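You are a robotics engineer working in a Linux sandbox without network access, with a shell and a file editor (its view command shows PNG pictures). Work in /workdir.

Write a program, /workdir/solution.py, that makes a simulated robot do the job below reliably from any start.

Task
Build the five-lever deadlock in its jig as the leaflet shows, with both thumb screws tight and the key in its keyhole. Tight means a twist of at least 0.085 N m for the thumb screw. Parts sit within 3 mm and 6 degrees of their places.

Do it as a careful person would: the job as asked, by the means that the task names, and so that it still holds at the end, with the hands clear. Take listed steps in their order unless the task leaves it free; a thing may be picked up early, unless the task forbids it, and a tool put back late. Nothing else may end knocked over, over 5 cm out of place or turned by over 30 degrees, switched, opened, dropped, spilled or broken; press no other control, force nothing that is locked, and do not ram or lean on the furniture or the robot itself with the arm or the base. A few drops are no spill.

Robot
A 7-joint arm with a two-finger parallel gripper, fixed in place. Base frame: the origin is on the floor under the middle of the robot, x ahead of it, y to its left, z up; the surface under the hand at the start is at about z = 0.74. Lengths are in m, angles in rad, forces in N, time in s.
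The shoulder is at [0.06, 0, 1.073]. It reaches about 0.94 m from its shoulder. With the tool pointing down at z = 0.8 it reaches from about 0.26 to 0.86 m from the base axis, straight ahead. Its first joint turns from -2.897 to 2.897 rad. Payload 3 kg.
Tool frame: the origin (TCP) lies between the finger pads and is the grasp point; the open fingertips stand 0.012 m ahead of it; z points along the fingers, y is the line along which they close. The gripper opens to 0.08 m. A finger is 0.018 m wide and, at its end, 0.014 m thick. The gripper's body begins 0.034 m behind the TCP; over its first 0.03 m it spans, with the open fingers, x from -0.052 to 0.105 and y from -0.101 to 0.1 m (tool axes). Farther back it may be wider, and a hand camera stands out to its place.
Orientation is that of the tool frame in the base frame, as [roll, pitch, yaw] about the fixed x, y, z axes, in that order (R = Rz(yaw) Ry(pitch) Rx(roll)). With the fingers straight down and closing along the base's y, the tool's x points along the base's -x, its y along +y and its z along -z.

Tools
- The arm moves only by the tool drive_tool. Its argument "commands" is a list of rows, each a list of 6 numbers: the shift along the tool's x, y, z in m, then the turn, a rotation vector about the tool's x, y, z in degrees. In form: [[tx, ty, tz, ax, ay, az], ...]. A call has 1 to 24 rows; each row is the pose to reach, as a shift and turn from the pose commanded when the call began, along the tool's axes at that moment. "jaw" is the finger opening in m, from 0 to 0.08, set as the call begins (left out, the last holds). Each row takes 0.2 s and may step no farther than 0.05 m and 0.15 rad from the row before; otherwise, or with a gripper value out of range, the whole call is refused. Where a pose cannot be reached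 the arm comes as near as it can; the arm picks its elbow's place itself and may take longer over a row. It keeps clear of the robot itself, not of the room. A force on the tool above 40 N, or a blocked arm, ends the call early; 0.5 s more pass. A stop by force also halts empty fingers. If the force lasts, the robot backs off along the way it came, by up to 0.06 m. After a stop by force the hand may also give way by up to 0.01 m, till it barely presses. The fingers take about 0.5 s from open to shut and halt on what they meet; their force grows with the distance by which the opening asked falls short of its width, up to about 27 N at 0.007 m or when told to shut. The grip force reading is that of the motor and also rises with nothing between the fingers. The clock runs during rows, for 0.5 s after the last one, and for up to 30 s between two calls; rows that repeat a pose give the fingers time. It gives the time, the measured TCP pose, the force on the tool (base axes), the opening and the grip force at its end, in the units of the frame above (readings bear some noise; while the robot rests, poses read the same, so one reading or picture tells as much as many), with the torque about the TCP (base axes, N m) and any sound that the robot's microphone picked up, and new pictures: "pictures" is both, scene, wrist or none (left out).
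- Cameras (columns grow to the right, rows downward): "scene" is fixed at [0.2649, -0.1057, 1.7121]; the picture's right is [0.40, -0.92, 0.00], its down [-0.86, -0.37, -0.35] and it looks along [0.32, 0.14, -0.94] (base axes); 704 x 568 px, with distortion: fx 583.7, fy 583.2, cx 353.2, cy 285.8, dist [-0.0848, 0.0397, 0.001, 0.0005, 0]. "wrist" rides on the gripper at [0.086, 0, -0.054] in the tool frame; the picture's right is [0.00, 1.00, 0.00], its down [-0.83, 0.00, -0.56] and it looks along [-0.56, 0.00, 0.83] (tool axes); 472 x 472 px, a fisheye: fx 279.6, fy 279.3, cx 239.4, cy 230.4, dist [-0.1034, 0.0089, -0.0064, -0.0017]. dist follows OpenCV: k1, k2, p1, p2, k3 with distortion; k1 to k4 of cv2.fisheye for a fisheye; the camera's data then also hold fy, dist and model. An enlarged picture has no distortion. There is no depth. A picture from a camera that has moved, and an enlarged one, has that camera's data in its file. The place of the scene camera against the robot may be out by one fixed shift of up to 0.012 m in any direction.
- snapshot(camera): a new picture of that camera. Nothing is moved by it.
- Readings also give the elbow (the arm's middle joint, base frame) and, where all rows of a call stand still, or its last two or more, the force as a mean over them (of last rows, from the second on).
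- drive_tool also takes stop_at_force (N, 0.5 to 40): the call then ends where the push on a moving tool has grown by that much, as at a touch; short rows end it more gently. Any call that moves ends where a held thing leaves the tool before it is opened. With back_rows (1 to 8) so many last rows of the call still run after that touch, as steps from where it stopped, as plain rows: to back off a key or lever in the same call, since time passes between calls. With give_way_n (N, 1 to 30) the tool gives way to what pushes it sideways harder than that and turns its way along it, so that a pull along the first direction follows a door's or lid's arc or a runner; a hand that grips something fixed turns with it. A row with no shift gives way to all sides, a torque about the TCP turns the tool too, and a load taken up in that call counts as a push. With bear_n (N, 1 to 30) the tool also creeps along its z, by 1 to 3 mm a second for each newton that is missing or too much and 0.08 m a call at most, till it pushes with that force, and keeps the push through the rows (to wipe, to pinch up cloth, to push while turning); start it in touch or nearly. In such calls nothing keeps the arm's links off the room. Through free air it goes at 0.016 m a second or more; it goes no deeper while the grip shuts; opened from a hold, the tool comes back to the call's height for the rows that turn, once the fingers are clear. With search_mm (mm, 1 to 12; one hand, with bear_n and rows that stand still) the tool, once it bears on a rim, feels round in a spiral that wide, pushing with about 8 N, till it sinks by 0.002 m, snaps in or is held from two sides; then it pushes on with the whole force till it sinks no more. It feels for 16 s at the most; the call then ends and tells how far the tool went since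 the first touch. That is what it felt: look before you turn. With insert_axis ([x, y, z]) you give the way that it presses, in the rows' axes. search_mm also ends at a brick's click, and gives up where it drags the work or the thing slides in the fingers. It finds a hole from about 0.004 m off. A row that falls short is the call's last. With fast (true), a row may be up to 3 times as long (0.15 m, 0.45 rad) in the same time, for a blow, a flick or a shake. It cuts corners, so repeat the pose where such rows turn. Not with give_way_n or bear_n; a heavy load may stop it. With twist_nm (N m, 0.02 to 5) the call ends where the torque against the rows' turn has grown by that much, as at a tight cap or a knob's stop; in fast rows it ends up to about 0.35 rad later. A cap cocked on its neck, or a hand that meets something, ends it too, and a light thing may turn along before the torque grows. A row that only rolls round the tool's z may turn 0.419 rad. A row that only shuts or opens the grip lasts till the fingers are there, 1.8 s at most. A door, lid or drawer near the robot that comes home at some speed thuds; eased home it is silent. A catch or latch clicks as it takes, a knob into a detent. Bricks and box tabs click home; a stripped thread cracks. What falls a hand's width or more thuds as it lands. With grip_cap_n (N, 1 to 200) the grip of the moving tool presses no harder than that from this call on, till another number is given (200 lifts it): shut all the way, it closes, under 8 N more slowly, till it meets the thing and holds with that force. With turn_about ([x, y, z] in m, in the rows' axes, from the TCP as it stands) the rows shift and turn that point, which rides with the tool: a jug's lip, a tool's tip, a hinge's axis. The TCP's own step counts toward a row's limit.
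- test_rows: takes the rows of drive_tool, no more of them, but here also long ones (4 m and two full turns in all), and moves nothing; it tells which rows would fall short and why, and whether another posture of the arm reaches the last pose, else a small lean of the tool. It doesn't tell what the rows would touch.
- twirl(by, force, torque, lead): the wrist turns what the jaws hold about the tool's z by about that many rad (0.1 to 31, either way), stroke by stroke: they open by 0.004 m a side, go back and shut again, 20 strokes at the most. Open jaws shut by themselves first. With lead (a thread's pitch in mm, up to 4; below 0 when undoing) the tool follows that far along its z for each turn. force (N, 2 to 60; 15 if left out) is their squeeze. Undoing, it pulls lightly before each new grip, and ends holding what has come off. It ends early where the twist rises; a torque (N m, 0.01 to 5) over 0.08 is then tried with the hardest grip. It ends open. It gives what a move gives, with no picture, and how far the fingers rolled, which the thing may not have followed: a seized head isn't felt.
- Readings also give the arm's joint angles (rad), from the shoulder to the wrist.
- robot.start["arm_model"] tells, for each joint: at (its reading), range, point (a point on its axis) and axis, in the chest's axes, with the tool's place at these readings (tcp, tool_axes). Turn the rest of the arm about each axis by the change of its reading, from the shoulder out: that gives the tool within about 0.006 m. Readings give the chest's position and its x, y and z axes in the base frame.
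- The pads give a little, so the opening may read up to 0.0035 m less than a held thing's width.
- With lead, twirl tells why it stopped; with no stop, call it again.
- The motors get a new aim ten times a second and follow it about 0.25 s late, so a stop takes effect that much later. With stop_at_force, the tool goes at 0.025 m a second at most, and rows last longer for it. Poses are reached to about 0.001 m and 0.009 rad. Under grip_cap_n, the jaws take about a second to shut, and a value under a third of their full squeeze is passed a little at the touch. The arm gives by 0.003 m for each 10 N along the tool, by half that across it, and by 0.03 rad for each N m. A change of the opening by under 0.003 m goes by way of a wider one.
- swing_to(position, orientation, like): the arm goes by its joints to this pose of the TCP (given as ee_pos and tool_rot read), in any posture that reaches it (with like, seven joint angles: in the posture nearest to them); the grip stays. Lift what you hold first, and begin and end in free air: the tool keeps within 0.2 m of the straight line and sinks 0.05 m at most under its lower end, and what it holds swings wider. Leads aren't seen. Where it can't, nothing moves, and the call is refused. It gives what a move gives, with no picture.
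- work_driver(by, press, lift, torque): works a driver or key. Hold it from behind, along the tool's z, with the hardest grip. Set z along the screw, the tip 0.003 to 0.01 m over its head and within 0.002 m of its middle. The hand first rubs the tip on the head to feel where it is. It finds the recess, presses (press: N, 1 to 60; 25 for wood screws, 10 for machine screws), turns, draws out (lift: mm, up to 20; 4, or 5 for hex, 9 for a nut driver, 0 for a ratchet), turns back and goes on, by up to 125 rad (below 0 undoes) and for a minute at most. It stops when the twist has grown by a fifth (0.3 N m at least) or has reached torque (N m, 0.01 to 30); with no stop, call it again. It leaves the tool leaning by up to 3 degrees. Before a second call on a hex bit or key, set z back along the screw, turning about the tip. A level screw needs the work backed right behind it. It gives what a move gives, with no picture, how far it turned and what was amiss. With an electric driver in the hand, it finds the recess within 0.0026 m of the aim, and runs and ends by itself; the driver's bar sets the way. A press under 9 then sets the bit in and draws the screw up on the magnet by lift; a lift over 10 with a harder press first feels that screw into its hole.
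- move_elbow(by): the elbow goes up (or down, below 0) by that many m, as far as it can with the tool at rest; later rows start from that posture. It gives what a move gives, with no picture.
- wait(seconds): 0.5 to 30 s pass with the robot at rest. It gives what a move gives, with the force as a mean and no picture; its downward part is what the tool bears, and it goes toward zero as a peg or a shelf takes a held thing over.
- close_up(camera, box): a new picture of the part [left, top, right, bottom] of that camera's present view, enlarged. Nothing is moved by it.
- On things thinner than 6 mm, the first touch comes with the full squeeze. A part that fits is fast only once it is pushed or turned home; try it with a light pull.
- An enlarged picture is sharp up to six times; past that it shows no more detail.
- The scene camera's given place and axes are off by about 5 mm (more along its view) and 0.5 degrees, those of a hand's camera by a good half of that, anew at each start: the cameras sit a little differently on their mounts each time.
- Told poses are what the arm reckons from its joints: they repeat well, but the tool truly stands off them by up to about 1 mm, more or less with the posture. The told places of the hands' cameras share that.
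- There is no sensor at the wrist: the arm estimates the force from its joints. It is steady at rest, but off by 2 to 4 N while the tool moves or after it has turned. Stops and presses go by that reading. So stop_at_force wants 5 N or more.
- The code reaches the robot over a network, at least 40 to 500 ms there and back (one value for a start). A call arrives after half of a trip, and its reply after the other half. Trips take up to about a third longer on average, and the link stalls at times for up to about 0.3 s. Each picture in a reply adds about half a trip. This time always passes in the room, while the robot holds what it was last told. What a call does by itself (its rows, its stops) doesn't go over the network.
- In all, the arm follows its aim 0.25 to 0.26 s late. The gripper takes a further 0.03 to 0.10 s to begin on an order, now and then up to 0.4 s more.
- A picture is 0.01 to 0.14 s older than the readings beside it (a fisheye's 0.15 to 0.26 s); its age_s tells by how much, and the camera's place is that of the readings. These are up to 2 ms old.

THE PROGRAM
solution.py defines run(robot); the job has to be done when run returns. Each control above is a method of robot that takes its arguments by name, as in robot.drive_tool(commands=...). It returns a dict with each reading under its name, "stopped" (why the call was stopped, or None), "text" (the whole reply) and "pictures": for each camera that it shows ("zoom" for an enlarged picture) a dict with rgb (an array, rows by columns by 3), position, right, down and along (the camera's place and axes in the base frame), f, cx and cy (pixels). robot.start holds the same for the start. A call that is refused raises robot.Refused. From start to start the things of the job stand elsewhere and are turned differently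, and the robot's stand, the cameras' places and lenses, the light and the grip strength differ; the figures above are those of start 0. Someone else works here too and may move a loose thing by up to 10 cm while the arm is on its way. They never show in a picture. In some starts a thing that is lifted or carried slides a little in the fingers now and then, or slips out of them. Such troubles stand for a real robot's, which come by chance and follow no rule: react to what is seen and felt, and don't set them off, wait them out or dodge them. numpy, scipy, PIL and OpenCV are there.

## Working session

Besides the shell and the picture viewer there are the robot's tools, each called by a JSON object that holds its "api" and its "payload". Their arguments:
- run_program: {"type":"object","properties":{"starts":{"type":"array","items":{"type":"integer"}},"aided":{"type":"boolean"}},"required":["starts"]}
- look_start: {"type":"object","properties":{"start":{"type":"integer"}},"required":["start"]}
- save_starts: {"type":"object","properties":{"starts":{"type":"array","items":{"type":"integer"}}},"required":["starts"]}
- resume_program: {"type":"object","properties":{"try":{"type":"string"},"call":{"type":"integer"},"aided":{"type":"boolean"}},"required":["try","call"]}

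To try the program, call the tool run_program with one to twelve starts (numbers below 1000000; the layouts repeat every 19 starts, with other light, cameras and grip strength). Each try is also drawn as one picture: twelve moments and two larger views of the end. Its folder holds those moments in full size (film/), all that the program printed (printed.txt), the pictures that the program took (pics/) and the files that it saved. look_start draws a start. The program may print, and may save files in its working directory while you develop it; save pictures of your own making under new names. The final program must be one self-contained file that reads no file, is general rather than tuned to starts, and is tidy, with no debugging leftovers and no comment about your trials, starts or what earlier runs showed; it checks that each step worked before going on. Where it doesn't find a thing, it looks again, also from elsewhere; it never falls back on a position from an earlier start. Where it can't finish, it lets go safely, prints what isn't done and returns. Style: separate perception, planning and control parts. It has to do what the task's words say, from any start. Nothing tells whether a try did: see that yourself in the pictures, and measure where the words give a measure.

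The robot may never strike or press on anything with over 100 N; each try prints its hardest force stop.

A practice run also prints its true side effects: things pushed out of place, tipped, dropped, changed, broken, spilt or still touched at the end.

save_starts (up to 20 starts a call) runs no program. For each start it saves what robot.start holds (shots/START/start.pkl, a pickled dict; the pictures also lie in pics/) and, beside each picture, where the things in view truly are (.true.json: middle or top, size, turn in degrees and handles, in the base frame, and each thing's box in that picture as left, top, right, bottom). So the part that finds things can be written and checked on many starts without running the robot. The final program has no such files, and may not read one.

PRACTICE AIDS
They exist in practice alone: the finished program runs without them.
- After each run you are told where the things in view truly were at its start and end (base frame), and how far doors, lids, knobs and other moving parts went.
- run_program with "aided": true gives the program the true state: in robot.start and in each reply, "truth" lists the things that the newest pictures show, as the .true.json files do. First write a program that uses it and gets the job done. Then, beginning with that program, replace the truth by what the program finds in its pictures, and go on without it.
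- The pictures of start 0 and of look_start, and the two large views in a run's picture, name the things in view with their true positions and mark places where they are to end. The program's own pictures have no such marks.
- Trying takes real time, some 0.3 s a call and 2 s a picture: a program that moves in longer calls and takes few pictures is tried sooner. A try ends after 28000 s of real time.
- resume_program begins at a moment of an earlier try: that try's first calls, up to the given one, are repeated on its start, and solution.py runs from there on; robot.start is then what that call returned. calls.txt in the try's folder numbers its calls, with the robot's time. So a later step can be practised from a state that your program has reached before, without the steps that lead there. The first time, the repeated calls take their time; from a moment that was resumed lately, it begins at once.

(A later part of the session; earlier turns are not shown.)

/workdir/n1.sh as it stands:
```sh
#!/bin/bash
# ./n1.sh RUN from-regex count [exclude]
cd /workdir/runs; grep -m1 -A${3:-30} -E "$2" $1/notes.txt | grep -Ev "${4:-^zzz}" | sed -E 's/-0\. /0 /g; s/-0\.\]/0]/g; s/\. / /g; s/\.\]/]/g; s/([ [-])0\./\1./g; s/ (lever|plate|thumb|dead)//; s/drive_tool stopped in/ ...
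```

{"api": "run_program", "payload": {"starts": [114,115,117,120,123,124,126,129,130]}}

```text
start 114: the program ran to its end; ended at 2045 s after 1113 calls; force stops 2, the hardest at 40 N; side effects: none; picture: runs/037_start114/film.png
truly, at the start (base frame, m): lock case middle [0.44, 0.089, 0.753], turned 95.0 degrees; bolt keep middle [0.531, 0.212, 0.758], turned 61.0 degrees; dead bolt middle [0.731, 0.043, 0.749], turned 2.0 degrees; red lever middle [0.626, -0.147, 0.759], turned -89.0 degrees; white lever middle [0.565, -0.063, 0.759], turned -86.0 degrees; blue lever middle [0.69, -0.149, 0.759], turned -90.0 degrees; black lever middle [0.566, -0.149, 0.759], turned -90.0 degrees; green lever middle [0.628, -0.061, 0.759], turned -82.0 degrees; spacer plate middle [0.688, -0.073, 0.759], turned -90.0 degrees; cover plate middle [0.698, 0.257, 0.759], turned -85.0 degrees; lever key middle [0.736, -0.157, 0.784], turned -90.0 degrees; thumb screw middle [0.536, 0.125, 0.75], turned -53.0 degrees; thumb screw middle [0.57, 0.003, 0.761], turned 55.0 degrees; detent ring middle [0.426, -0.252, 0.752], turned -90.0 degrees; contact rotor middle [0.426, -0.308, 0.757], turned -90.0 degrees; face cap middle [0.496, -0.264, 0.753], turned -90.0 degrees
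truly, at the end (base frame, m): lock case middle [0.607, 0.082, 0.763], turned -90.0 degrees; bolt keep middle [0.605, 0.015, 0.76], turned -90.0 degrees; dead bolt middle [0.612, 0.066, 0.761], turned -91.0 degrees; cover plate middle [0.606, 0.081, 0.772], turned -90.0 degrees; lever key middle [0.588, 0.082, 0.786], turned -90.0 degrees; thumb screw middle [0.629, 0.122, 0.772], turned -48.0 degrees; thumb screw middle [0.585, 0.041, 0.772], turned 134.0 degrees; rivet middle [0.576, 0.395, 0.765], turned -90.0 degrees; rivet middle [0.624, 0.395, 0.765], turned -90.0 degrees; deadlock leaflet middle [0.911, -0.008, 0.873], turned -90.0 degrees; face cap middle [0.496, -0.264, 0.753], turned -90.0 degrees; detent ring middle [0.426, -0.252, 0.752], turned -90.0 degrees; locking bar middle [0.576, 0.443, 0.76], turned -90.0 degrees
The lock is built.
sim 2045 s, cpu 273 s, 1113 calls, 378 MB

start 115: the program ran to its end; ended at 2405 s after 1664 calls; force stops 0; side effects: none; picture: runs/037_start115/film.png
truly, at the start (base frame, m): lock case middle [0.139, 0.525, 0.753], turned 161.0 degrees; bolt keep middle [0.449, 0.635, 0.75], turned 96.0 degrees; dead bolt middle [0.27, 0.531, 0.749], turned 105.0 degrees; red lever middle [0.514, 0.445, 0.759], turned -45.0 degrees; white lever middle [0.417, 0.454, 0.759], turned -46.0 degrees; blue lever middle [0.558, 0.489, 0.759], turned -45.0 degrees; black lever middle [0.462, 0.395, 0.758], turned -45.0 degrees; green lever middle [0.46, 0.499, 0.759], turned -45.0 degrees; spacer plate middle [0.49, 0.53, 0.754], turned -46.0 degrees; cover plate middle [0.277, 0.795, 0.759], turned -45.0 degrees; lever key middle [0.596, 0.515, 0.784], turned -45.0 degrees; thumb screw middle [0.383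, 0.379, 0.75], turned -51.0 degrees; thumb screw middle [0.666, 0.598, 0.75], turned 24.0 degrees; rivet middle [0.093, 0.793, 0.765], turned -45.0 degrees; rivet middle [0.127, 0.827, 0.765], turned -45.0 degrees; locking bar middle [0.059, 0.827, 0.76], turned -45.0 degrees
truly, at the end (base frame, m): lock case middle [0.335, 0.593, 0.763], turned -46.0 degrees; bolt keep middle [0.382, 0.545, 0.76], turned -45.0 degrees; dead bolt middle [0.351, 0.585, 0.761], turned -46.0 degrees; cover plate middle [0.335, 0.593, 0.772], turned -46.0 degrees; lever key middle [0.596, 0.515, 0.784], turned -45.0 degrees; thumb screw middle [0.322, 0.638, 0.772], turned -65.0 degrees; thumb screw middle [0.359, 0.366, 0.747], turned 46.0 degrees; rivet middle [0.093, 0.793, 0.765], turned -45.0 degrees; rivet middle [0.127, 0.827, 0.765], turned -45.0 degrees; deadlock leaflet middle [0.504, 0.849, 0.873], turned -46.0 degrees; face cap middle [0.502, 0.27, 0.753], turned -45.0 degrees; detent ring middle [0.444, 0.229, 0.752], turned -45.0 degrees; locking bar middle [0.059, 0.827, 0.76], turned -45.0 degrees
Stopped: the thumb screw 2 does not go in.
Not fitted: thumb screw 2, key.
sim 2405 s, cpu 1248 s, 1664 calls, 385 MB

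start 117: the program ran to its end; ended at 1491 s after 808 calls; force stops 0; side effects: none; picture: runs/037_start117/film.png
truly, at the start (base frame, m): lock case middle [0.512, 0.144, 0.76], turned -125.0 degrees; bolt keep middle [0.495, -0.034, 0.75], turned -37.0 degrees; dead bolt middle [0.626, 0.161, 0.757], turned 62.0 degrees; red lever middle [0.628, -0.249, 0.759], turned -90.0 degrees; white lever middle [0.568, -0.174, 0.759], turned -89.0 degrees; blue lever middle [0.69, -0.249, 0.759], turned -90.0 degrees; black lever middle [0.566, -0.249, 0.759], turned -90.0 degrees; green lever middle [0.622, -0.167, 0.759], turned -87.0 degrees; spacer plate middle [0.688, -0.173, 0.759], turned -90.0 degrees; cover plate middle [0.708, 0.166, 0.759], turned -90.0 degrees; lever key middle [0.736, -0.257, 0.784], turned -90.0 degrees; thumb screw middle [0.485, 0.049, 0.75], turned -50.0 degrees; thumb screw middle [0.646, 0.077, 0.758], turned 77.0 degrees; rivet middle [0.576, 0.295, 0.765], turned -90.0 degrees; locking bar middle [0.576, 0.343, 0.76], turned -90.0 degrees; rivet middle [0.624, 0.295, 0.765], turned -90.0 degrees
truly, at the end (base frame, m): lock case middle [0.606, -0.018, 0.763], turned -90.0 degrees; bolt keep middle [0.606, -0.085, 0.76], turned -89.0 degrees; dead bolt middle [0.612, -0.034, 0.761], turned -91.0 degrees; cover plate middle [0.606, -0.018, 0.772], turned -91.0 degrees; lever key middle [0.588, -0.018, 0.786], turned -91.0 degrees; thumb screw middle [0.629, 0.023, 0.772], turned -73.0 degrees; thumb screw middle [0.585, -0.059, 0.772], turned 36.0 degrees; rivet middle [0.576, 0.295, 0.765], turned -90.0 degrees; rivet middle [0.624, 0.295, 0.765], turned -90.0 degrees; deadlock leaflet middle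 [0.893, -0.103, 0.873], turned -93.0 degrees; face cap middle [0.496, -0.364, 0.753], turned -90.0 degrees; detent ring middle [0.426, -0.352, 0.752], turned -90.0 degrees; locking bar middle [0.576, 0.343, 0.76], turned -90.0 degrees
The lock is built.
sim 1491 s, cpu 91 s, 808 calls, 379 MB

start 120: the program ran to its end; ended at 1678 s after 937 calls; force stops 0; side effects: none; picture: runs/037_start120/film.png
truly, at the start (base frame, m): lock case middle [0.5, 0.396, 0.761], turned 57.0 degrees; bolt keep middle [0.688, 0.121, 0.75], turned -76.0 degrees; dead bolt middle [0.47, 0.223, 0.755], turned -167.0 degrees; red lever middle [0.568, -0.049, 0.758], turned -90.0 degrees; white lever middle [0.508, 0.036, 0.759], turned -90.0 degrees; blue lever middle [0.64, -0.049, 0.759], turned -90.0 degrees; black lever middle [0.516, -0.049, 0.759], turned -90.0 degrees; green lever middle [0.582, 0.029, 0.759], turned -85.0 degrees; spacer plate middle [0.638, 0.027, 0.759], turned -90.0 degrees; cover plate middle [0.649, 0.362, 0.759], turned -90.0 degrees; lever key middle [0.686, -0.057, 0.784], turned -90.0 degrees; thumb screw middle [0.402, 0.097, 0.75], turned 142.0 degrees; thumb screw middle [0.437, 0.144, 0.75], turned -44.0 degrees; face cap middle [0.446, -0.164, 0.753], turned -90.0 degrees; detent ring middle [0.376, -0.152, 0.752], turned -90.0 degrees; ignition housing middle [0.446, -0.247, 0.769], turned -100.0 degrees
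truly, at the end (base frame, m): lock case middle [0.556, 0.182, 0.763], turned -91.0 degrees; bolt keep middle [0.556, 0.115, 0.76], turned -90.0 degrees; dead bolt middle [0.562, 0.165, 0.761], turned -91.0 degrees; cover plate middle [0.556, 0.181, 0.772], turned -91.0 degrees; lever key middle [0.538, 0.182, 0.786], turned -92.0 degrees; thumb screw middle [0.534, 0.141, 0.772], turned 118.0 degrees; thumb screw middle [0.579, 0.222, 0.772], turned -73.0 degrees; rivet middle [0.526, 0.495, 0.765], turned -90.0 degrees; rivet middle [0.574, 0.495, 0.765], turned -90.0 degrees; deadlock leaflet middle [0.857, 0.203, 0.873], turned -83.0 degrees; face cap middle [0.446, -0.164, 0.753], turned -90.0 degrees; detent ring middle [0.376, -0.152, 0.752], turned -90.0 degrees; locking bar middle [0.526, 0.543, 0.76], turned -90.0 degrees
The lock is built.
sim 1678 s, cpu 135 s, 937 calls, 379 MB

start 123: the program ran to its end; ended at 1399 s after 854 calls; force stops 0; side effects: none; picture: runs/037_start123/film.png
truly, at the start (base frame, m): lock case middle [0.54, 0.574, 0.753], turned -124.0 degrees; bolt keep middle [0.48, 0.299, 0.756], turned 161.0 degrees; dead bolt middle [0.312, 0.429, 0.749], turned 143.0 degrees; red lever middle [0.62, 0.339, 0.759], turned -45.0 degrees; white lever middle [0.522, 0.349, 0.759], turned -41.0 degrees; blue lever middle [0.664, 0.383, 0.759], turned -45.0 degrees; black lever middle [0.576, 0.295, 0.759], turned -45.0 degrees; green lever middle [0.559, 0.388, 0.759], turned -56.0 degrees; spacer plate middle [0.609, 0.435, 0.759], turned -45.0 degrees; cover plate middle [0.375, 0.681, 0.759], turned -39.0 degrees; lever key middle [0.702, 0.41, 0.784], turned -45.0 degrees; thumb screw middle [0.424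, 0.382, 0.75], turned 178.0 degrees; thumb screw middle [0.437, 0.513, 0.761], turned 54.0 degrees; rivet middle [0.198, 0.687, 0.765], turned -45.0 degrees; locking bar middle [0.164, 0.721, 0.76], turned -45.0 degrees; rivet middle [0.232, 0.721, 0.765], turned -45.0 degrees
truly, at the end (base frame, m): lock case middle [0.441, 0.487, 0.763], turned -45.0 degrees; bolt keep middle [0.488, 0.44, 0.76], turned -46.0 degrees; dead bolt middle [0.457, 0.48, 0.761], turned -45.0 degrees; cover plate middle [0.442, 0.487, 0.772], turned -45.0 degrees; lever key middle [0.429, 0.474, 0.786], turned -45.0 degrees; thumb screw middle [0.455, 0.443, 0.772], turned 156.0 degrees; thumb screw middle [0.428, 0.532, 0.772], turned 46.0 degrees; rivet middle [0.198, 0.687, 0.765], turned -45.0 degrees; rivet middle [0.232, 0.721, 0.765], turned -45.0 degrees; face cap middle [0.608, 0.164, 0.753], turned -45.0 degrees; detent ring middle [0.55, 0.123, 0.752], turned -45.0 degrees; deadlock leaflet middle [0.622, 0.76, 0.873], turned -47.0 degrees; locking bar middle [0.164, 0.721, 0.76], turned -45.0 degrees
The lock is built.
sim 1399 s, cpu 118 s, 854 calls, 380 MB

start 124: the program ran to its end; ended at 1842 s after 958 calls; force stops 0; side effects: none; picture: runs/037_start124/film.png
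truly, at the start (base frame, m): lock case middle [0.528, 0.126, 0.761], turned 19.0 degrees; bolt keep middle [0.413, 0.22, 0.75], turned 116.0 degrees; dead bolt middle [0.766, 0.039, 0.749], turned 151.0 degrees; red lever middle [0.624, -0.193, 0.759], turned -95.0 degrees; white lever middle [0.566, -0.125, 0.759], turned -90.0 degrees; blue lever middle [0.69, -0.199, 0.759], turned -90.0 degrees; black lever middle [0.566, -0.199, 0.759], turned -90.0 degrees; green lever middle [0.625, -0.11, 0.759], turned -92.0 degrees; spacer plate middle [0.688, -0.123, 0.759], turned -90.0 degrees; cover plate middle [0.708, 0.216, 0.759], turned -90.0 degrees; lever key middle [0.736, -0.207, 0.784], turned -90.0 degrees; thumb screw middle [0.616, 0.0, 0.761], turned -72.0 degrees; thumb screw middle [0.624, -0.044, 0.761], turned -58.0 degrees; detent ring middle [0.426, -0.302, 0.752], turned -90.0 degrees; face cap middle [0.496, -0.314, 0.753], turned -90.0 degrees; contact rotor middle [0.426, -0.358, 0.757], turned -90.0 degrees
truly, at the end (base frame, m): lock case middle [0.605, 0.033, 0.763], turned -90.0 degrees; bolt keep middle [0.606, -0.035, 0.76], turned -90.0 degrees; dead bolt middle [0.612, 0.017, 0.761], turned -90.0 degrees; spacer plate middle [0.612, 0.038, 0.769], turned -90.0 degrees; cover plate middle [0.605, 0.033, 0.772], turned -90.0 degrees; lever key middle [0.588, 0.033, 0.786], turned -90.0 degrees; thumb screw middle [0.628, 0.074, 0.772], turned -87.0 degrees; thumb screw middle [0.584, -0.008, 0.772], turned -94.0 degrees; rivet middle [0.576, 0.345, 0.765], turned -90.0 degrees; rivet middle [0.624, 0.345, 0.765], turned -90.0 degrees; face cap middle [0.496, -0.314, 0.753], turned -90.0 degrees; detent ring middle [0.426, -0.302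, 0.752], turned -90.0 degrees; locking bar middle [0.576, 0.393, 0.76], turned -90.0 degrees; deadlock leaflet middle [0.928, 0.111, 0.873], turned -90.0 degrees
The lock is built.
The thumb screw 1 is down and turned as hard as the fingers can, but its torque was not felt.
sim 1842 s, cpu 143 s, 958 calls, 382 MB

start 126: the program ran to its end; ended at 1698 s after 890 calls; force stops 0; side effects: none; picture: runs/037_start126/film.png
truly, at the start (base frame, m): lock case middle [0.528, -0.221, 0.761], turned -129.0 degrees; bolt keep middle [0.606, -0.268, 0.758], turned -7.0 degrees; dead bolt middle [0.438, -0.143, 0.749], turned 43.0 degrees; red lever middle [0.339, -0.549, 0.759], turned -135.0 degrees; white lever middle [0.349, -0.452, 0.759], turned -135.0 degrees; blue lever middle [0.385, -0.594, 0.759], turned -136.0 degrees; black lever middle [0.295, -0.506, 0.759], turned -135.0 degrees; green lever middle [0.393, -0.496, 0.759], turned -135.0 degrees; spacer plate middle [0.435, -0.538, 0.759], turned -135.0 degrees; cover plate middle [0.689, -0.313, 0.759], turned -135.0 degrees; lever key middle [0.409, -0.631, 0.784], turned -135.0 degrees; thumb screw middle [0.401, -0.661, 0.758], turned -144.0 degrees; thumb screw middle [0.53, -0.478, 0.75], turned 101.0 degrees; locking bar middle [0.721, -0.094, 0.76], turned -135.0 degrees; lock cylinder middle [0.754, -0.06, 0.758], turned -135.0 degrees
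truly, at the end (base frame, m): lock case middle [0.486, -0.37, 0.763], turned -135.0 degrees; bolt keep middle [0.439, -0.417, 0.76], turned -135.0 degrees; dead bolt middle [0.479, -0.385, 0.761], turned -135.0 degrees; cover plate middle [0.486, -0.37, 0.772], turned -135.0 degrees; lever key middle [0.473, -0.357, 0.786], turned -137.0 degrees; thumb screw middle [0.442, -0.384, 0.772], turned -51.0 degrees; thumb screw middle [0.53, -0.357, 0.772], turned 85.0 degrees; rivet middle [0.687, -0.128, 0.765], turned -135.0 degrees; rivet middle [0.721, -0.162, 0.765], turned -135.0 degrees; deadlock leaflet middle [0.676, -0.596, 0.873], turned -131.0 degrees; face cap middle [0.164, -0.537, 0.753], turned -135.0 degrees; detent ring middle [0.123, -0.479, 0.752], turned -135.0 degrees; locking bar middle [0.721, -0.094, 0.76], turned -135.0 degrees
The lock is built.
sim 1698 s, cpu 113 s, 890 calls, 384 MB

start 129: the program ran to its end; ended at 1434 s after 791 calls; force stops 0; side effects: none; picture: runs/037_start129/film.png
truly, at the start (base frame, m): lock case middle [0.338, 0.298, 0.753], turned 158.0 degrees; bolt keep middle [0.199, 0.579, 0.755], turned 83.0 degrees; dead bolt middle [0.312, 0.61, 0.757], turned -64.0 degrees; red lever middle [0.62, 0.339, 0.759], turned -45.0 degrees; white lever middle [0.522, 0.349, 0.759], turned -45.0 degrees; blue lever middle [0.664, 0.383, 0.759], turned -45.0 degrees; black lever middle [0.576, 0.295, 0.759], turned -45.0 degrees; green lever middle [0.566, 0.393, 0.759], turned -45.0 degrees; spacer plate middle [0.601, 0.44, 0.759], turned -48.0 degrees; cover plate middle [0.377, 0.696, 0.759], turned -45.0 degrees; lever key middle [0.702, 0.41, 0.784], turned -45.0 degrees; thumb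 screw middle [0.295, 0.553, 0.758], turned -76.0 degrees; thumb screw middle [0.473, 0.485, 0.761], turned 86.0 degrees; rivet middle [0.198, 0.687, 0.765], turned -45.0 degrees; rivet middle [0.232, 0.721, 0.765], turned -45.0 degrees; locking bar middle [0.164, 0.721, 0.76], turned -45.0 degrees
truly, at the end (base frame, m): lock case middle [0.441, 0.486, 0.763], turned -45.0 degrees; bolt keep middle [0.488, 0.439, 0.76], turned -45.0 degrees; dead bolt middle [0.456, 0.479, 0.761], turned -45.0 degrees; cover plate middle [0.441, 0.486, 0.772], turned -45.0 degrees; lever key middle [0.428, 0.473, 0.786], turned -46.0 degrees; thumb screw middle [0.428, 0.531, 0.772], turned -110.0 degrees; thumb screw middle [0.455, 0.443, 0.772], turned 65.0 degrees; deadlock leaflet middle [0.649, 0.671, 0.873], turned -44.0 degrees; rivet middle [0.198, 0.687, 0.765], turned -45.0 degrees; rivet middle [0.232, 0.721, 0.765], turned -45.0 degrees; face cap middle [0.608, 0.164, 0.753], turned -45.0 degrees; detent ring middle [0.55, 0.123, 0.752], turned -45.0 degrees; locking bar middle [0.164, 0.721, 0.76], turned -45.0 degrees
The lock is built.
sim 1434 s, cpu 112 s, 791 calls, 378 MB

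start 130: the program ran to its end; ended at 1959 s after 1116 calls; force stops 1, the hardest at 40 N; side effects: none; picture: runs/037_start130/film.png
truly, at the start (base frame, m): lock case middle [0.275, 0.652, 0.761], turned 53.0 degrees; bolt keep middle [0.466, 0.597, 0.75], turned 4.0 degrees; dead bolt middle [0.282, 0.488, 0.753], turned -67.0 degrees; red lever middle [0.585, 0.374, 0.759], turned -45.0 degrees; white lever middle [0.487, 0.384, 0.759], turned -45.0 degrees; blue lever middle [0.629, 0.418, 0.759], turned -45.0 degrees; black lever middle [0.541, 0.33, 0.759], turned -45.0 degrees; green lever middle [0.524, 0.428, 0.759], turned -52.0 degrees; spacer plate middle [0.562, 0.476, 0.759], turned -45.0 degrees; cover plate middle [0.348, 0.724, 0.759], turned -45.0 degrees; lever key middle [0.667, 0.445, 0.784], turned -45.0 degrees; thumb screw middle [0.316, 0.573, 0.758], turned 78.0 degrees; thumb screw middle [0.437, 0.511, 0.761], turned -19.0 degrees; detent ring middle [0.515, 0.158, 0.752], turned -45.0 degrees; contact rotor middle [0.554, 0.119, 0.757], turned -45.0 degrees; switch base middle [0.591, 0.071, 0.76], turned -33.0 degrees
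truly, at the end (base frame, m): lock case middle [0.406, 0.522, 0.763], turned -45.0 degrees; bolt keep middle [0.453, 0.475, 0.76], turned -45.0 degrees; dead bolt middle [0.421, 0.515, 0.761], turned -46.0 degrees; cover plate middle [0.406, 0.522, 0.772], turned -46.0 degrees; lever key middle [0.393, 0.51, 0.786], turned -46.0 degrees; thumb screw middle [0.42, 0.478, 0.772], turned 4.0 degrees; thumb screw middle [0.393, 0.567, 0.772], turned -24.0 degrees; rivet middle [0.163, 0.722, 0.765], turned -45.0 degrees; rivet middle [0.197, 0.756, 0.765], turned -45.0 degrees; face cap middle [0.573, 0.199, 0.753], turned -45.0 degrees; deadlock leaflet middle [0.621, 0.758, 0.873], turned -44.0 degrees; detent ring middle [0.515, 0.158, 0.752], turned -45.0 degrees; locking bar middle [0.129, 0.756, 0.76], turned -45.0 degrees
The lock is built.
sim 1959 s, cpu 678 s, 1116 calls, 385 MB
```

```bash
cd /workdir; ./n1.sh 037_start115 "seat thumb screw 1" 62 | cut -c1-125; cd runs; grep -HE "MISHAP|REFUSED|SOUND" 037_*/notes.txt | cut -c10-110 | sed 's/notes.txt//'; grep -H " TQ " 037_*/notes.txt | sed -E 's/037_start//; s/\/notes.txt:[0-9]+ c[0-9]+ TQ//; s/0\././g; s/,//g' | head -24
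```

```text
179 c668 seat screw 1 e0.68 f0.90 d[.1 -.1 -.5][0 0 2.5]
180 c670 inspect screw 2 e0.78 f1.00 [228.4 240.7 -11.9] y51.2 t1.0
181 c670 PLAN screw 2 to [40 -20 12] p2 cost13 o14 f0.0 t20/20 y22/30
182 c673 hover screw 2 e0.68 f1.00 d[-2.5 1.6 .8][.1 0 .2]
183 c673 MISHAP the screw 2 is no longer where it was
184 c677 inspect screw 2 e0.80 f1.00 [228.6 240.6 -11.7] y52.8 t1.0
185 c677 PLAN push screw 2 [233 249 31] to [218 191 25] t28 y42
186 c708 inspect screw 2 e0.78 f0.98 [228.2 237.5 -3.3] y-16.8 t91.4
187 c708 PLAN push screw 2 [229 232 25] to [214 174 19] t28 y42
188 c740 inspect screw 2 e0.00 f0.00 [186.2 -654 -751.3] y45.3 t0.0
189 c745 around screw 2 e0.72 f0.79 [231.3 235.2 -2.6] y-25.6 t91.7
190 c749 inspect screw 2 e0.68 f0.94 [230.1 236 -3.4] y-25.4 t90.4
191 c749 PLAN push screw 2 [230 231 25] to [214 173 19] t28 y42
192 c779 inspect screw 2 e0.00 f0.00 [186.2 -654 -751.3] y45.3 t0.0
193 c784 around screw 2 e0.70 f0.82 [236.3 233 -2.4] y-35.5 t91.2
194 c789 inspect screw 2 e0.72 f0.92 [235.3 233.6 -3.3] y-35.3 t90.8
195 c789 PLAN push screw 2 [234 234 22] to [218 176 16] t15 y42
196 c814 inspect screw 2 e0.77 f0.97 [217.3 208.3 11.1] y38.3 t179.5
197 c814 PLAN screw 2 to [200 -140 11] p4 cost11 o9 f0.0 t15/15 y51/11
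198 c817 hover screw 2 e0.75 f1.00 d[-.8 .4 .3][.1 0 .2]
199 c827 gripped err[.2 0 .2][-.1 -.3 0] F[4.9 3.1 5.5] gap 13.4
200 c828 gripped err[.2 .1 .1][-.1 -.3 0] F[5.1 3.1 5.2] gap 12.5
201 c831 in hand screw 2 e0.73 f0.99 d[0 .2 0][.1 .1 -.1]
202 c847 inspect screw 2 e0.69 f0.96 [200.3 -140.1 9.8] y47.3 t179.6
203 c847 PLAN screw 2 to [185 -140 4] p4 cost18 o14 f4.4 t25/44 y29/-88
204 c849 hover screw 2 e0.73 f0.98 d[-.5 .2 .2][.3 0 .6]
205 c859 gripped err[-.5 .1 -.3][0 .3 0] F[3.4 2.7 3] gap 13.6
206 c860 gripped err[-.5 .1 -.3][0 .3 0] F[3.2 2.8 3.2] gap 12.8
207 c863 in hand screw 2 e0.63 f0.93 d[-.3 .6 -.3][0 .4 0]
208 c883 inspect screw 2 e0.76 f0.94 [188.3 -141.4 -4] y-87.9 t90.4
209 c883 PLAN screw 2 to [40 -20 12] p3 cost35 o14 f7.6 t45/45 y92/170
210 c885 hover screw 2 e0.63 f0.95 d[.1 -.3 0][.4 0 -.3]
211 c895 gripped err[.2 -.2 -.4][0 0 .1] F[5.1 5.1 3.5] gap 13.2
212 c896 gripped err[.2 -.2 -.4][0 0 .1] F[5.1 5.2 3.5] gap 12.5
213 c899 in hand screw 2 e0.63 f0.93 d[-.1 .3 0][0 -.3 0]
214 c902 in hand screw 2 e0.56 f0.83 d[.1 .5 0][.1 .1 -.1]
215 c903 base e0.56 f0.71 d[1.6 -1.3 -1.3][.1 0 .2]
216 c912 above err[.2 -.1 11.7][.2 .3 0] F[4 4.2 5.9] gap 12.5
217 c913 down 7.9 True err[-.3 .2 11.4][.2 .3 0] F[4 4.8 9.1] gap 12.5
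218 c915 in hand screw 2 e0.56 f0.87 d[0 0 -.1][-.1 .1 0]
219 c917 in hand screw 2 e0.57 f0.83 d[.1 0 0][-.1 .3 .1]
220 c918 base e0.55 f0.71 d[1.8 -.9 -1.2][.1 -.1 .3]
221 c927 above err[.1 .5 12.6][.1 .2 -.1] F[3.5 3.3 5.7] gap 12.5
222 c929 down 8.8 True err[.4 .6 11.7][.1 .2 -.1] F[3.7 4.3 13] gap 12.5
223 c931 in hand screw 2 e0.59 f0.91 d[-.1 0 0][-.1 -.2 0]
224 c933 in hand screw 2 e0.56 f0.82 d[.1 0 -.1][0 .4 0]
225 c934 base e0.55 f0.70 d[2 -1.8 -1.6][.1 -.1 .2]
226 c942 above err[-.8 .1 12.3][.2 .1 -.1] F[3.5 4.1 6.8] gap 12.5
227 c944 down 8.8 True err[0 .5 11.5][0 -.1 .1] F[2.8 5.7 11.8] gap 12.5
228 c946 in hand screw 2 e0.62 f0.91 d[-.1 0 .1][0 -.5 0]
229 c948 in hand screw 2 e0.55 f0.83 d[.1 0 -.1][0 .4 0]
230 c949 base e0.55 f0.72 d[2.2 -1.6 -1.8][0 -.1 .2]
231 c956 above err[-.3 0 12][-.1 -.2 0] F[1.8 4.1 6] gap 12.5
232 c958 down 8.8 True err[-.1 .1 11.6][.3 .1 .1] F[.2 4.6 12.8] gap 12.5
233 c960 in hand screw 2 e0.63 f0.87 d[-1.5 0 .6][-.2 -5.5 .2]
234 c962 in hand screw 2 e0.57 f0.80 d[-.3 0 0][-.1 -1 .1]
235 c963 base e0.56 f0.75 d[1.7 -2 -1.4][.1 -.1 .2]
236 c967 above err[.1 .1 12][-.1 -.1 .2] F[3.4 2.6 5.4] gap 12.5
237 c968 down 5.0 True err[.1 .2 11.8][-.1 -.1 .2] F[3.9 .8 10.2] gap 12.5
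238 c970 in hand screw 2 e0.54 f0.82 d[0 .1 0][-.2 -.1 .1]
239 c972 in hand screw 2 e0.56 f0.80 d[-.1 0 0][-.1 -.4 .1]
240 c973 base e0.57 f0.70 d[1.1 .8 -.7][.4 0 .6]
241 c982 above err[0 .7 11.9][.2 0 0] F[4 4.5 7.4] gap 12.5
114/:175 c674 MISHAP the thumb screw 2 is no longer where it was
114/:185 c707 MISHAP stopped in row 10: the force on the tool passed its limit at 40 N (the 
114/:193 c745 MISHAP stopped in row 10: the force on the tool passed its limit at 40 N (the 
114/:201 c784 MISHAP stopped in row 9: the arm was blocked (forearm on something outside); t
114/:209 c822 MISHAP stopped in row 10: the arm was blocked (forearm on something outside); 
115/:183 c673 MISHAP the thumb screw 2 is no longer where it was
115/:245 c987 MISHAP the thumb screw 2 does not go in
115/:283 c1099 MISHAP the thumb screw 2 does not go in
115/:321 c1205 MISHAP the thumb screw 2 does not go in
115/:359 c1316 MISHAP the thumb screw 2 does not go in
115/:397 c1424 MISHAP the thumb screw 2 does not go in
115/:435 c1531 MISHAP the thumb screw 2 does not go in
115/:473 c1650 MISHAP the thumb screw 2 does not go in
120/:121 c387 MISHAP the fingers cannot get at the green lever
120/:125 c403 MISHAP the fingers cannot get at the green lever
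130/:38 c112 MISHAP the bolt keep is no longer where it was
130/:90 c295 MISHAP stopped in row 6: the held thing left the tool; the commanded pose is no
130/:214 c836 MISHAP stopped in row 16: the arm was blocked; the commanded pose is now the m
130/:222 c873 MISHAP stopped in row 17: the force on the tool passed its limit at 40 N (the 
130/:230 c910 MISHAP stopped in row 17: the arm was blocked (forearm on something outside); 
114 free [-.03 .01 .02 .02][-.01 -.04 -.1] [-.03 -.02 .01 .03][.02 .05 .05]
114 tight [.04 .05 .01 -.09][-.02 -.05 -.02] [.15 .0 -.02 -.02][.09 .07 .07]
114 tight [-.03 -.07 .02 -.11][-.02 -.06 -.04] [.04 -.03 -.01 -.02][-.04 -.01 .01]
114 free [-.16 -.13 -.12 -.14][-.09 -.09 -.11] [-.05 -.05 -.03 -.03][-.04 -.04 -.07]
114 tight [-.08 -.08 -.06 -.09][-.05 -.05 -.06] [.01 .07 -.09 .05][.02 -.03 -.03]
115 free [-.17 -.15 -.15 -.14][-.17 -.17 -.19] [-.28 -.27 -.27 -.27][-.28 -.27 -.28]
115 tight [-.27 -.2 -.14 -.23][-.28 -.26 -.27] [-.19 -.16 -.16 -.16][-.16 -.15 -.16]
117 free [.11 .1 .12 .13][.16 .16 .16] [.08 .08 .07 .08][.09 .08 .08]
117 tight [.12 .14 .13 .19][.15 .16 .15] [.17 .1 .08 .07][.08 .08 .08]
117 tight [.18 .17 .14 .09][.15 .14 .13] [.34 .37 .31 .29][.36 .37 .34]
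117 free [.06 .06 .08 .06][.09 .08 .09] [.1 .1 .09 .11][.09 .08 .09]
117 tight [.01 .05 .04 .01][.06 .07 .08] [.12 .18 .16 .18][.13 .1 .13]
120 free [-.15 -.13 -.1 -.09][-.17 -.12 -.12] [-.21 -.2 -.19 -.18][-.21 -.15 -.17]
120 tight [.04 .01 -.01 .0][-.03 -.01 .0] [-.2 -.13 -.15 -.14][-.04 -.06 -.07]
120 tight [-.15 -.11 -.15 -.18][-.17 -.18 -.19] [-.11 -.1 -.01 .0][-.12 -.12 -.15]
120 free [-.01 -.01 -.02 .01][.05 .08 .01] [-.1 -.11 -.12 -.13][-.2 -.17 -.15]
120 tight [-.04 -.02 .02 -.04][.03 -.02 -.04] [-.16 -.12 -.17 -.18][-.04 -.04 -.04]
123 free [-.25 -.27 -.25 -.22][-.13 -.09 -.19] [-.19 -.24 -.23 -.2][-.2 -.19 -.17]
123 tight [-.08 -.11 -.1 -.08][-.08 -.06 -.05] [-.16 -.2 -.29 -.29][-.23 -.21 -.2]
123 free [-.14 -.13 -.14 -.14][-.28 -.2 -.14] [-.06 -.08 -.06 -.04][-.17 -.13 -.09]
123 tight [-.2 -.18 -.14 -.17][-.1 -.08 -.11] [-.18 -.2 -.17 -.01][-.16 -.2 -.18]
124 free [-.03 -.03 -.02 -.04][.03 .04 .08] [.04 .01 .01 -.01][.11 .1 .03]
124 tight [.09 -.06 -.09 -.02][-.01 -.12 -.05] [-.11 .01 .08 .01][-.05 -.06 -.01]
124 tight [-.03 -.05 -.05 -.02][-.05 -.07 -.03] [-.07 -.04 -.05 -.02][.1 .08 .05]
```

```bash
cd /workdir && ls && wc -l src/* && cat n1.sh nt.sh mk.sh final.sh rs.sh
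```

```text
data
dev
e.py
ed.py
final.sh
lastdrop.sh
mk.sh
mont.py
n1.sh
nt.sh
pics
rs.sh
runs
shots
solution.py
src
src_036
start0
   370 src/a_head.py
   217 src/b_shapes.py
   478 src/c_see.py
   564 src/d_plan.py
   172 src/e_control.py
   481 src/f_job.py
  2282 total
#!/bin/bash
# ./n1.sh RUN from-regex count [exclude]
cd /workdir/runs; grep -m1 -A${3:-30} -E "$2" $1/notes.txt | grep -Ev "${4:-^zzz}" | sed -E 's/-0\. /0 /g; s/-0\.\]/0]/g; s/\. / /g; s/\.\]/]/g; s/([ [-])0\./\1./g; s/ (lever|plate|thumb|dead)//; s/drive_tool stopped in//; s/; the commanded pose is( now the measured one)?//' | cut -c1-150
#!/bin/bash
# compact notes of the latest run(s)
cd /workdir/runs; n=${1:-$(ls | tail -1 | cut -c1-3)}
for d in $n*; do echo "== $d"; grep -Ev "${2:-survey|hover}" $d/notes.txt | sed -E 's/ c[0-9]+ / /; s/-0\. /0 /g; s/-0\.\]/0]/g; s/\. / /g; s/\.\]/]/g; s/([ [-])0\./\1./g; s/ (lever|plate)//' | cut -c1-330; done
#!/bin/bash
cd /workdir; cat src/*.py dev/hooks.py $@ > solution.py; python -c "import solution"
#!/bin/bash
# builds the tidy program
cd /workdir; cat src/*.py | grep -v '^ *NOTE(' > solution.py; python -c "import solution"; awk 'length>120 {print "long: "FNR}' solution.py; grep -n NOTE solution.py; python -m pyflakes solution.py 2>/dev/null; wc -l solution.py
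#!/bin/bash
# ./rs.sh RUNDIRGLOB partIndex [extra.py]: build a solution that resumes at that part
cd /workdir; f=$(ls runs/$1/s$2_*.pkl); echo $f
python - $f > dev/_rs.py <<'X'
import sys,base64
print(f"""
import base64
_S = pickle.loads(base64.b64decode({base64.b64encode(open(sys.argv[1],'rb').read())!r}))
_init2 = Job.__init__
def _i2(self, robot):
    now = robot.start
    robot.start = dict(_S['start'], pictures={{k: dict(v, rgb=np.zeros(v['rgb'], 'u1')) for k, v in _S['lens'].items()}})
    _init2(self, robot); w, c, a = self.world, self.cameras, self.arm; PN = {{p.name: p for p in LEAFLET_ORDER}}
    a._note(now if 'ee_pos' in now else robot.wait(seconds=.5)); a.aim = _S['arm'][1] if separation(_S['arm'][1], a.pose)[0] < 2 else a.pose
    c.mount, _, c.bench_colour = _S['cam']
    w.station, w.leaflet = _S['J'], Thing(LEAFLET, _S['L']); w.built = [PN[k] for k in _S['B']]; w.sightings = {{PN[k]: Sighting(PN[k].shape, p) for k, p in _S['S'].items()}}
Job.__init__ = _i2
def _b(self):
    for part in LEAFLET_ORDER[len(self.world.built):_UNTIL]: self.mount(part)
    self.scout.stand_back()
Job.build = _b; _UNTIL = 99
""")
X
./mk.sh dev/_rs.py $3
```

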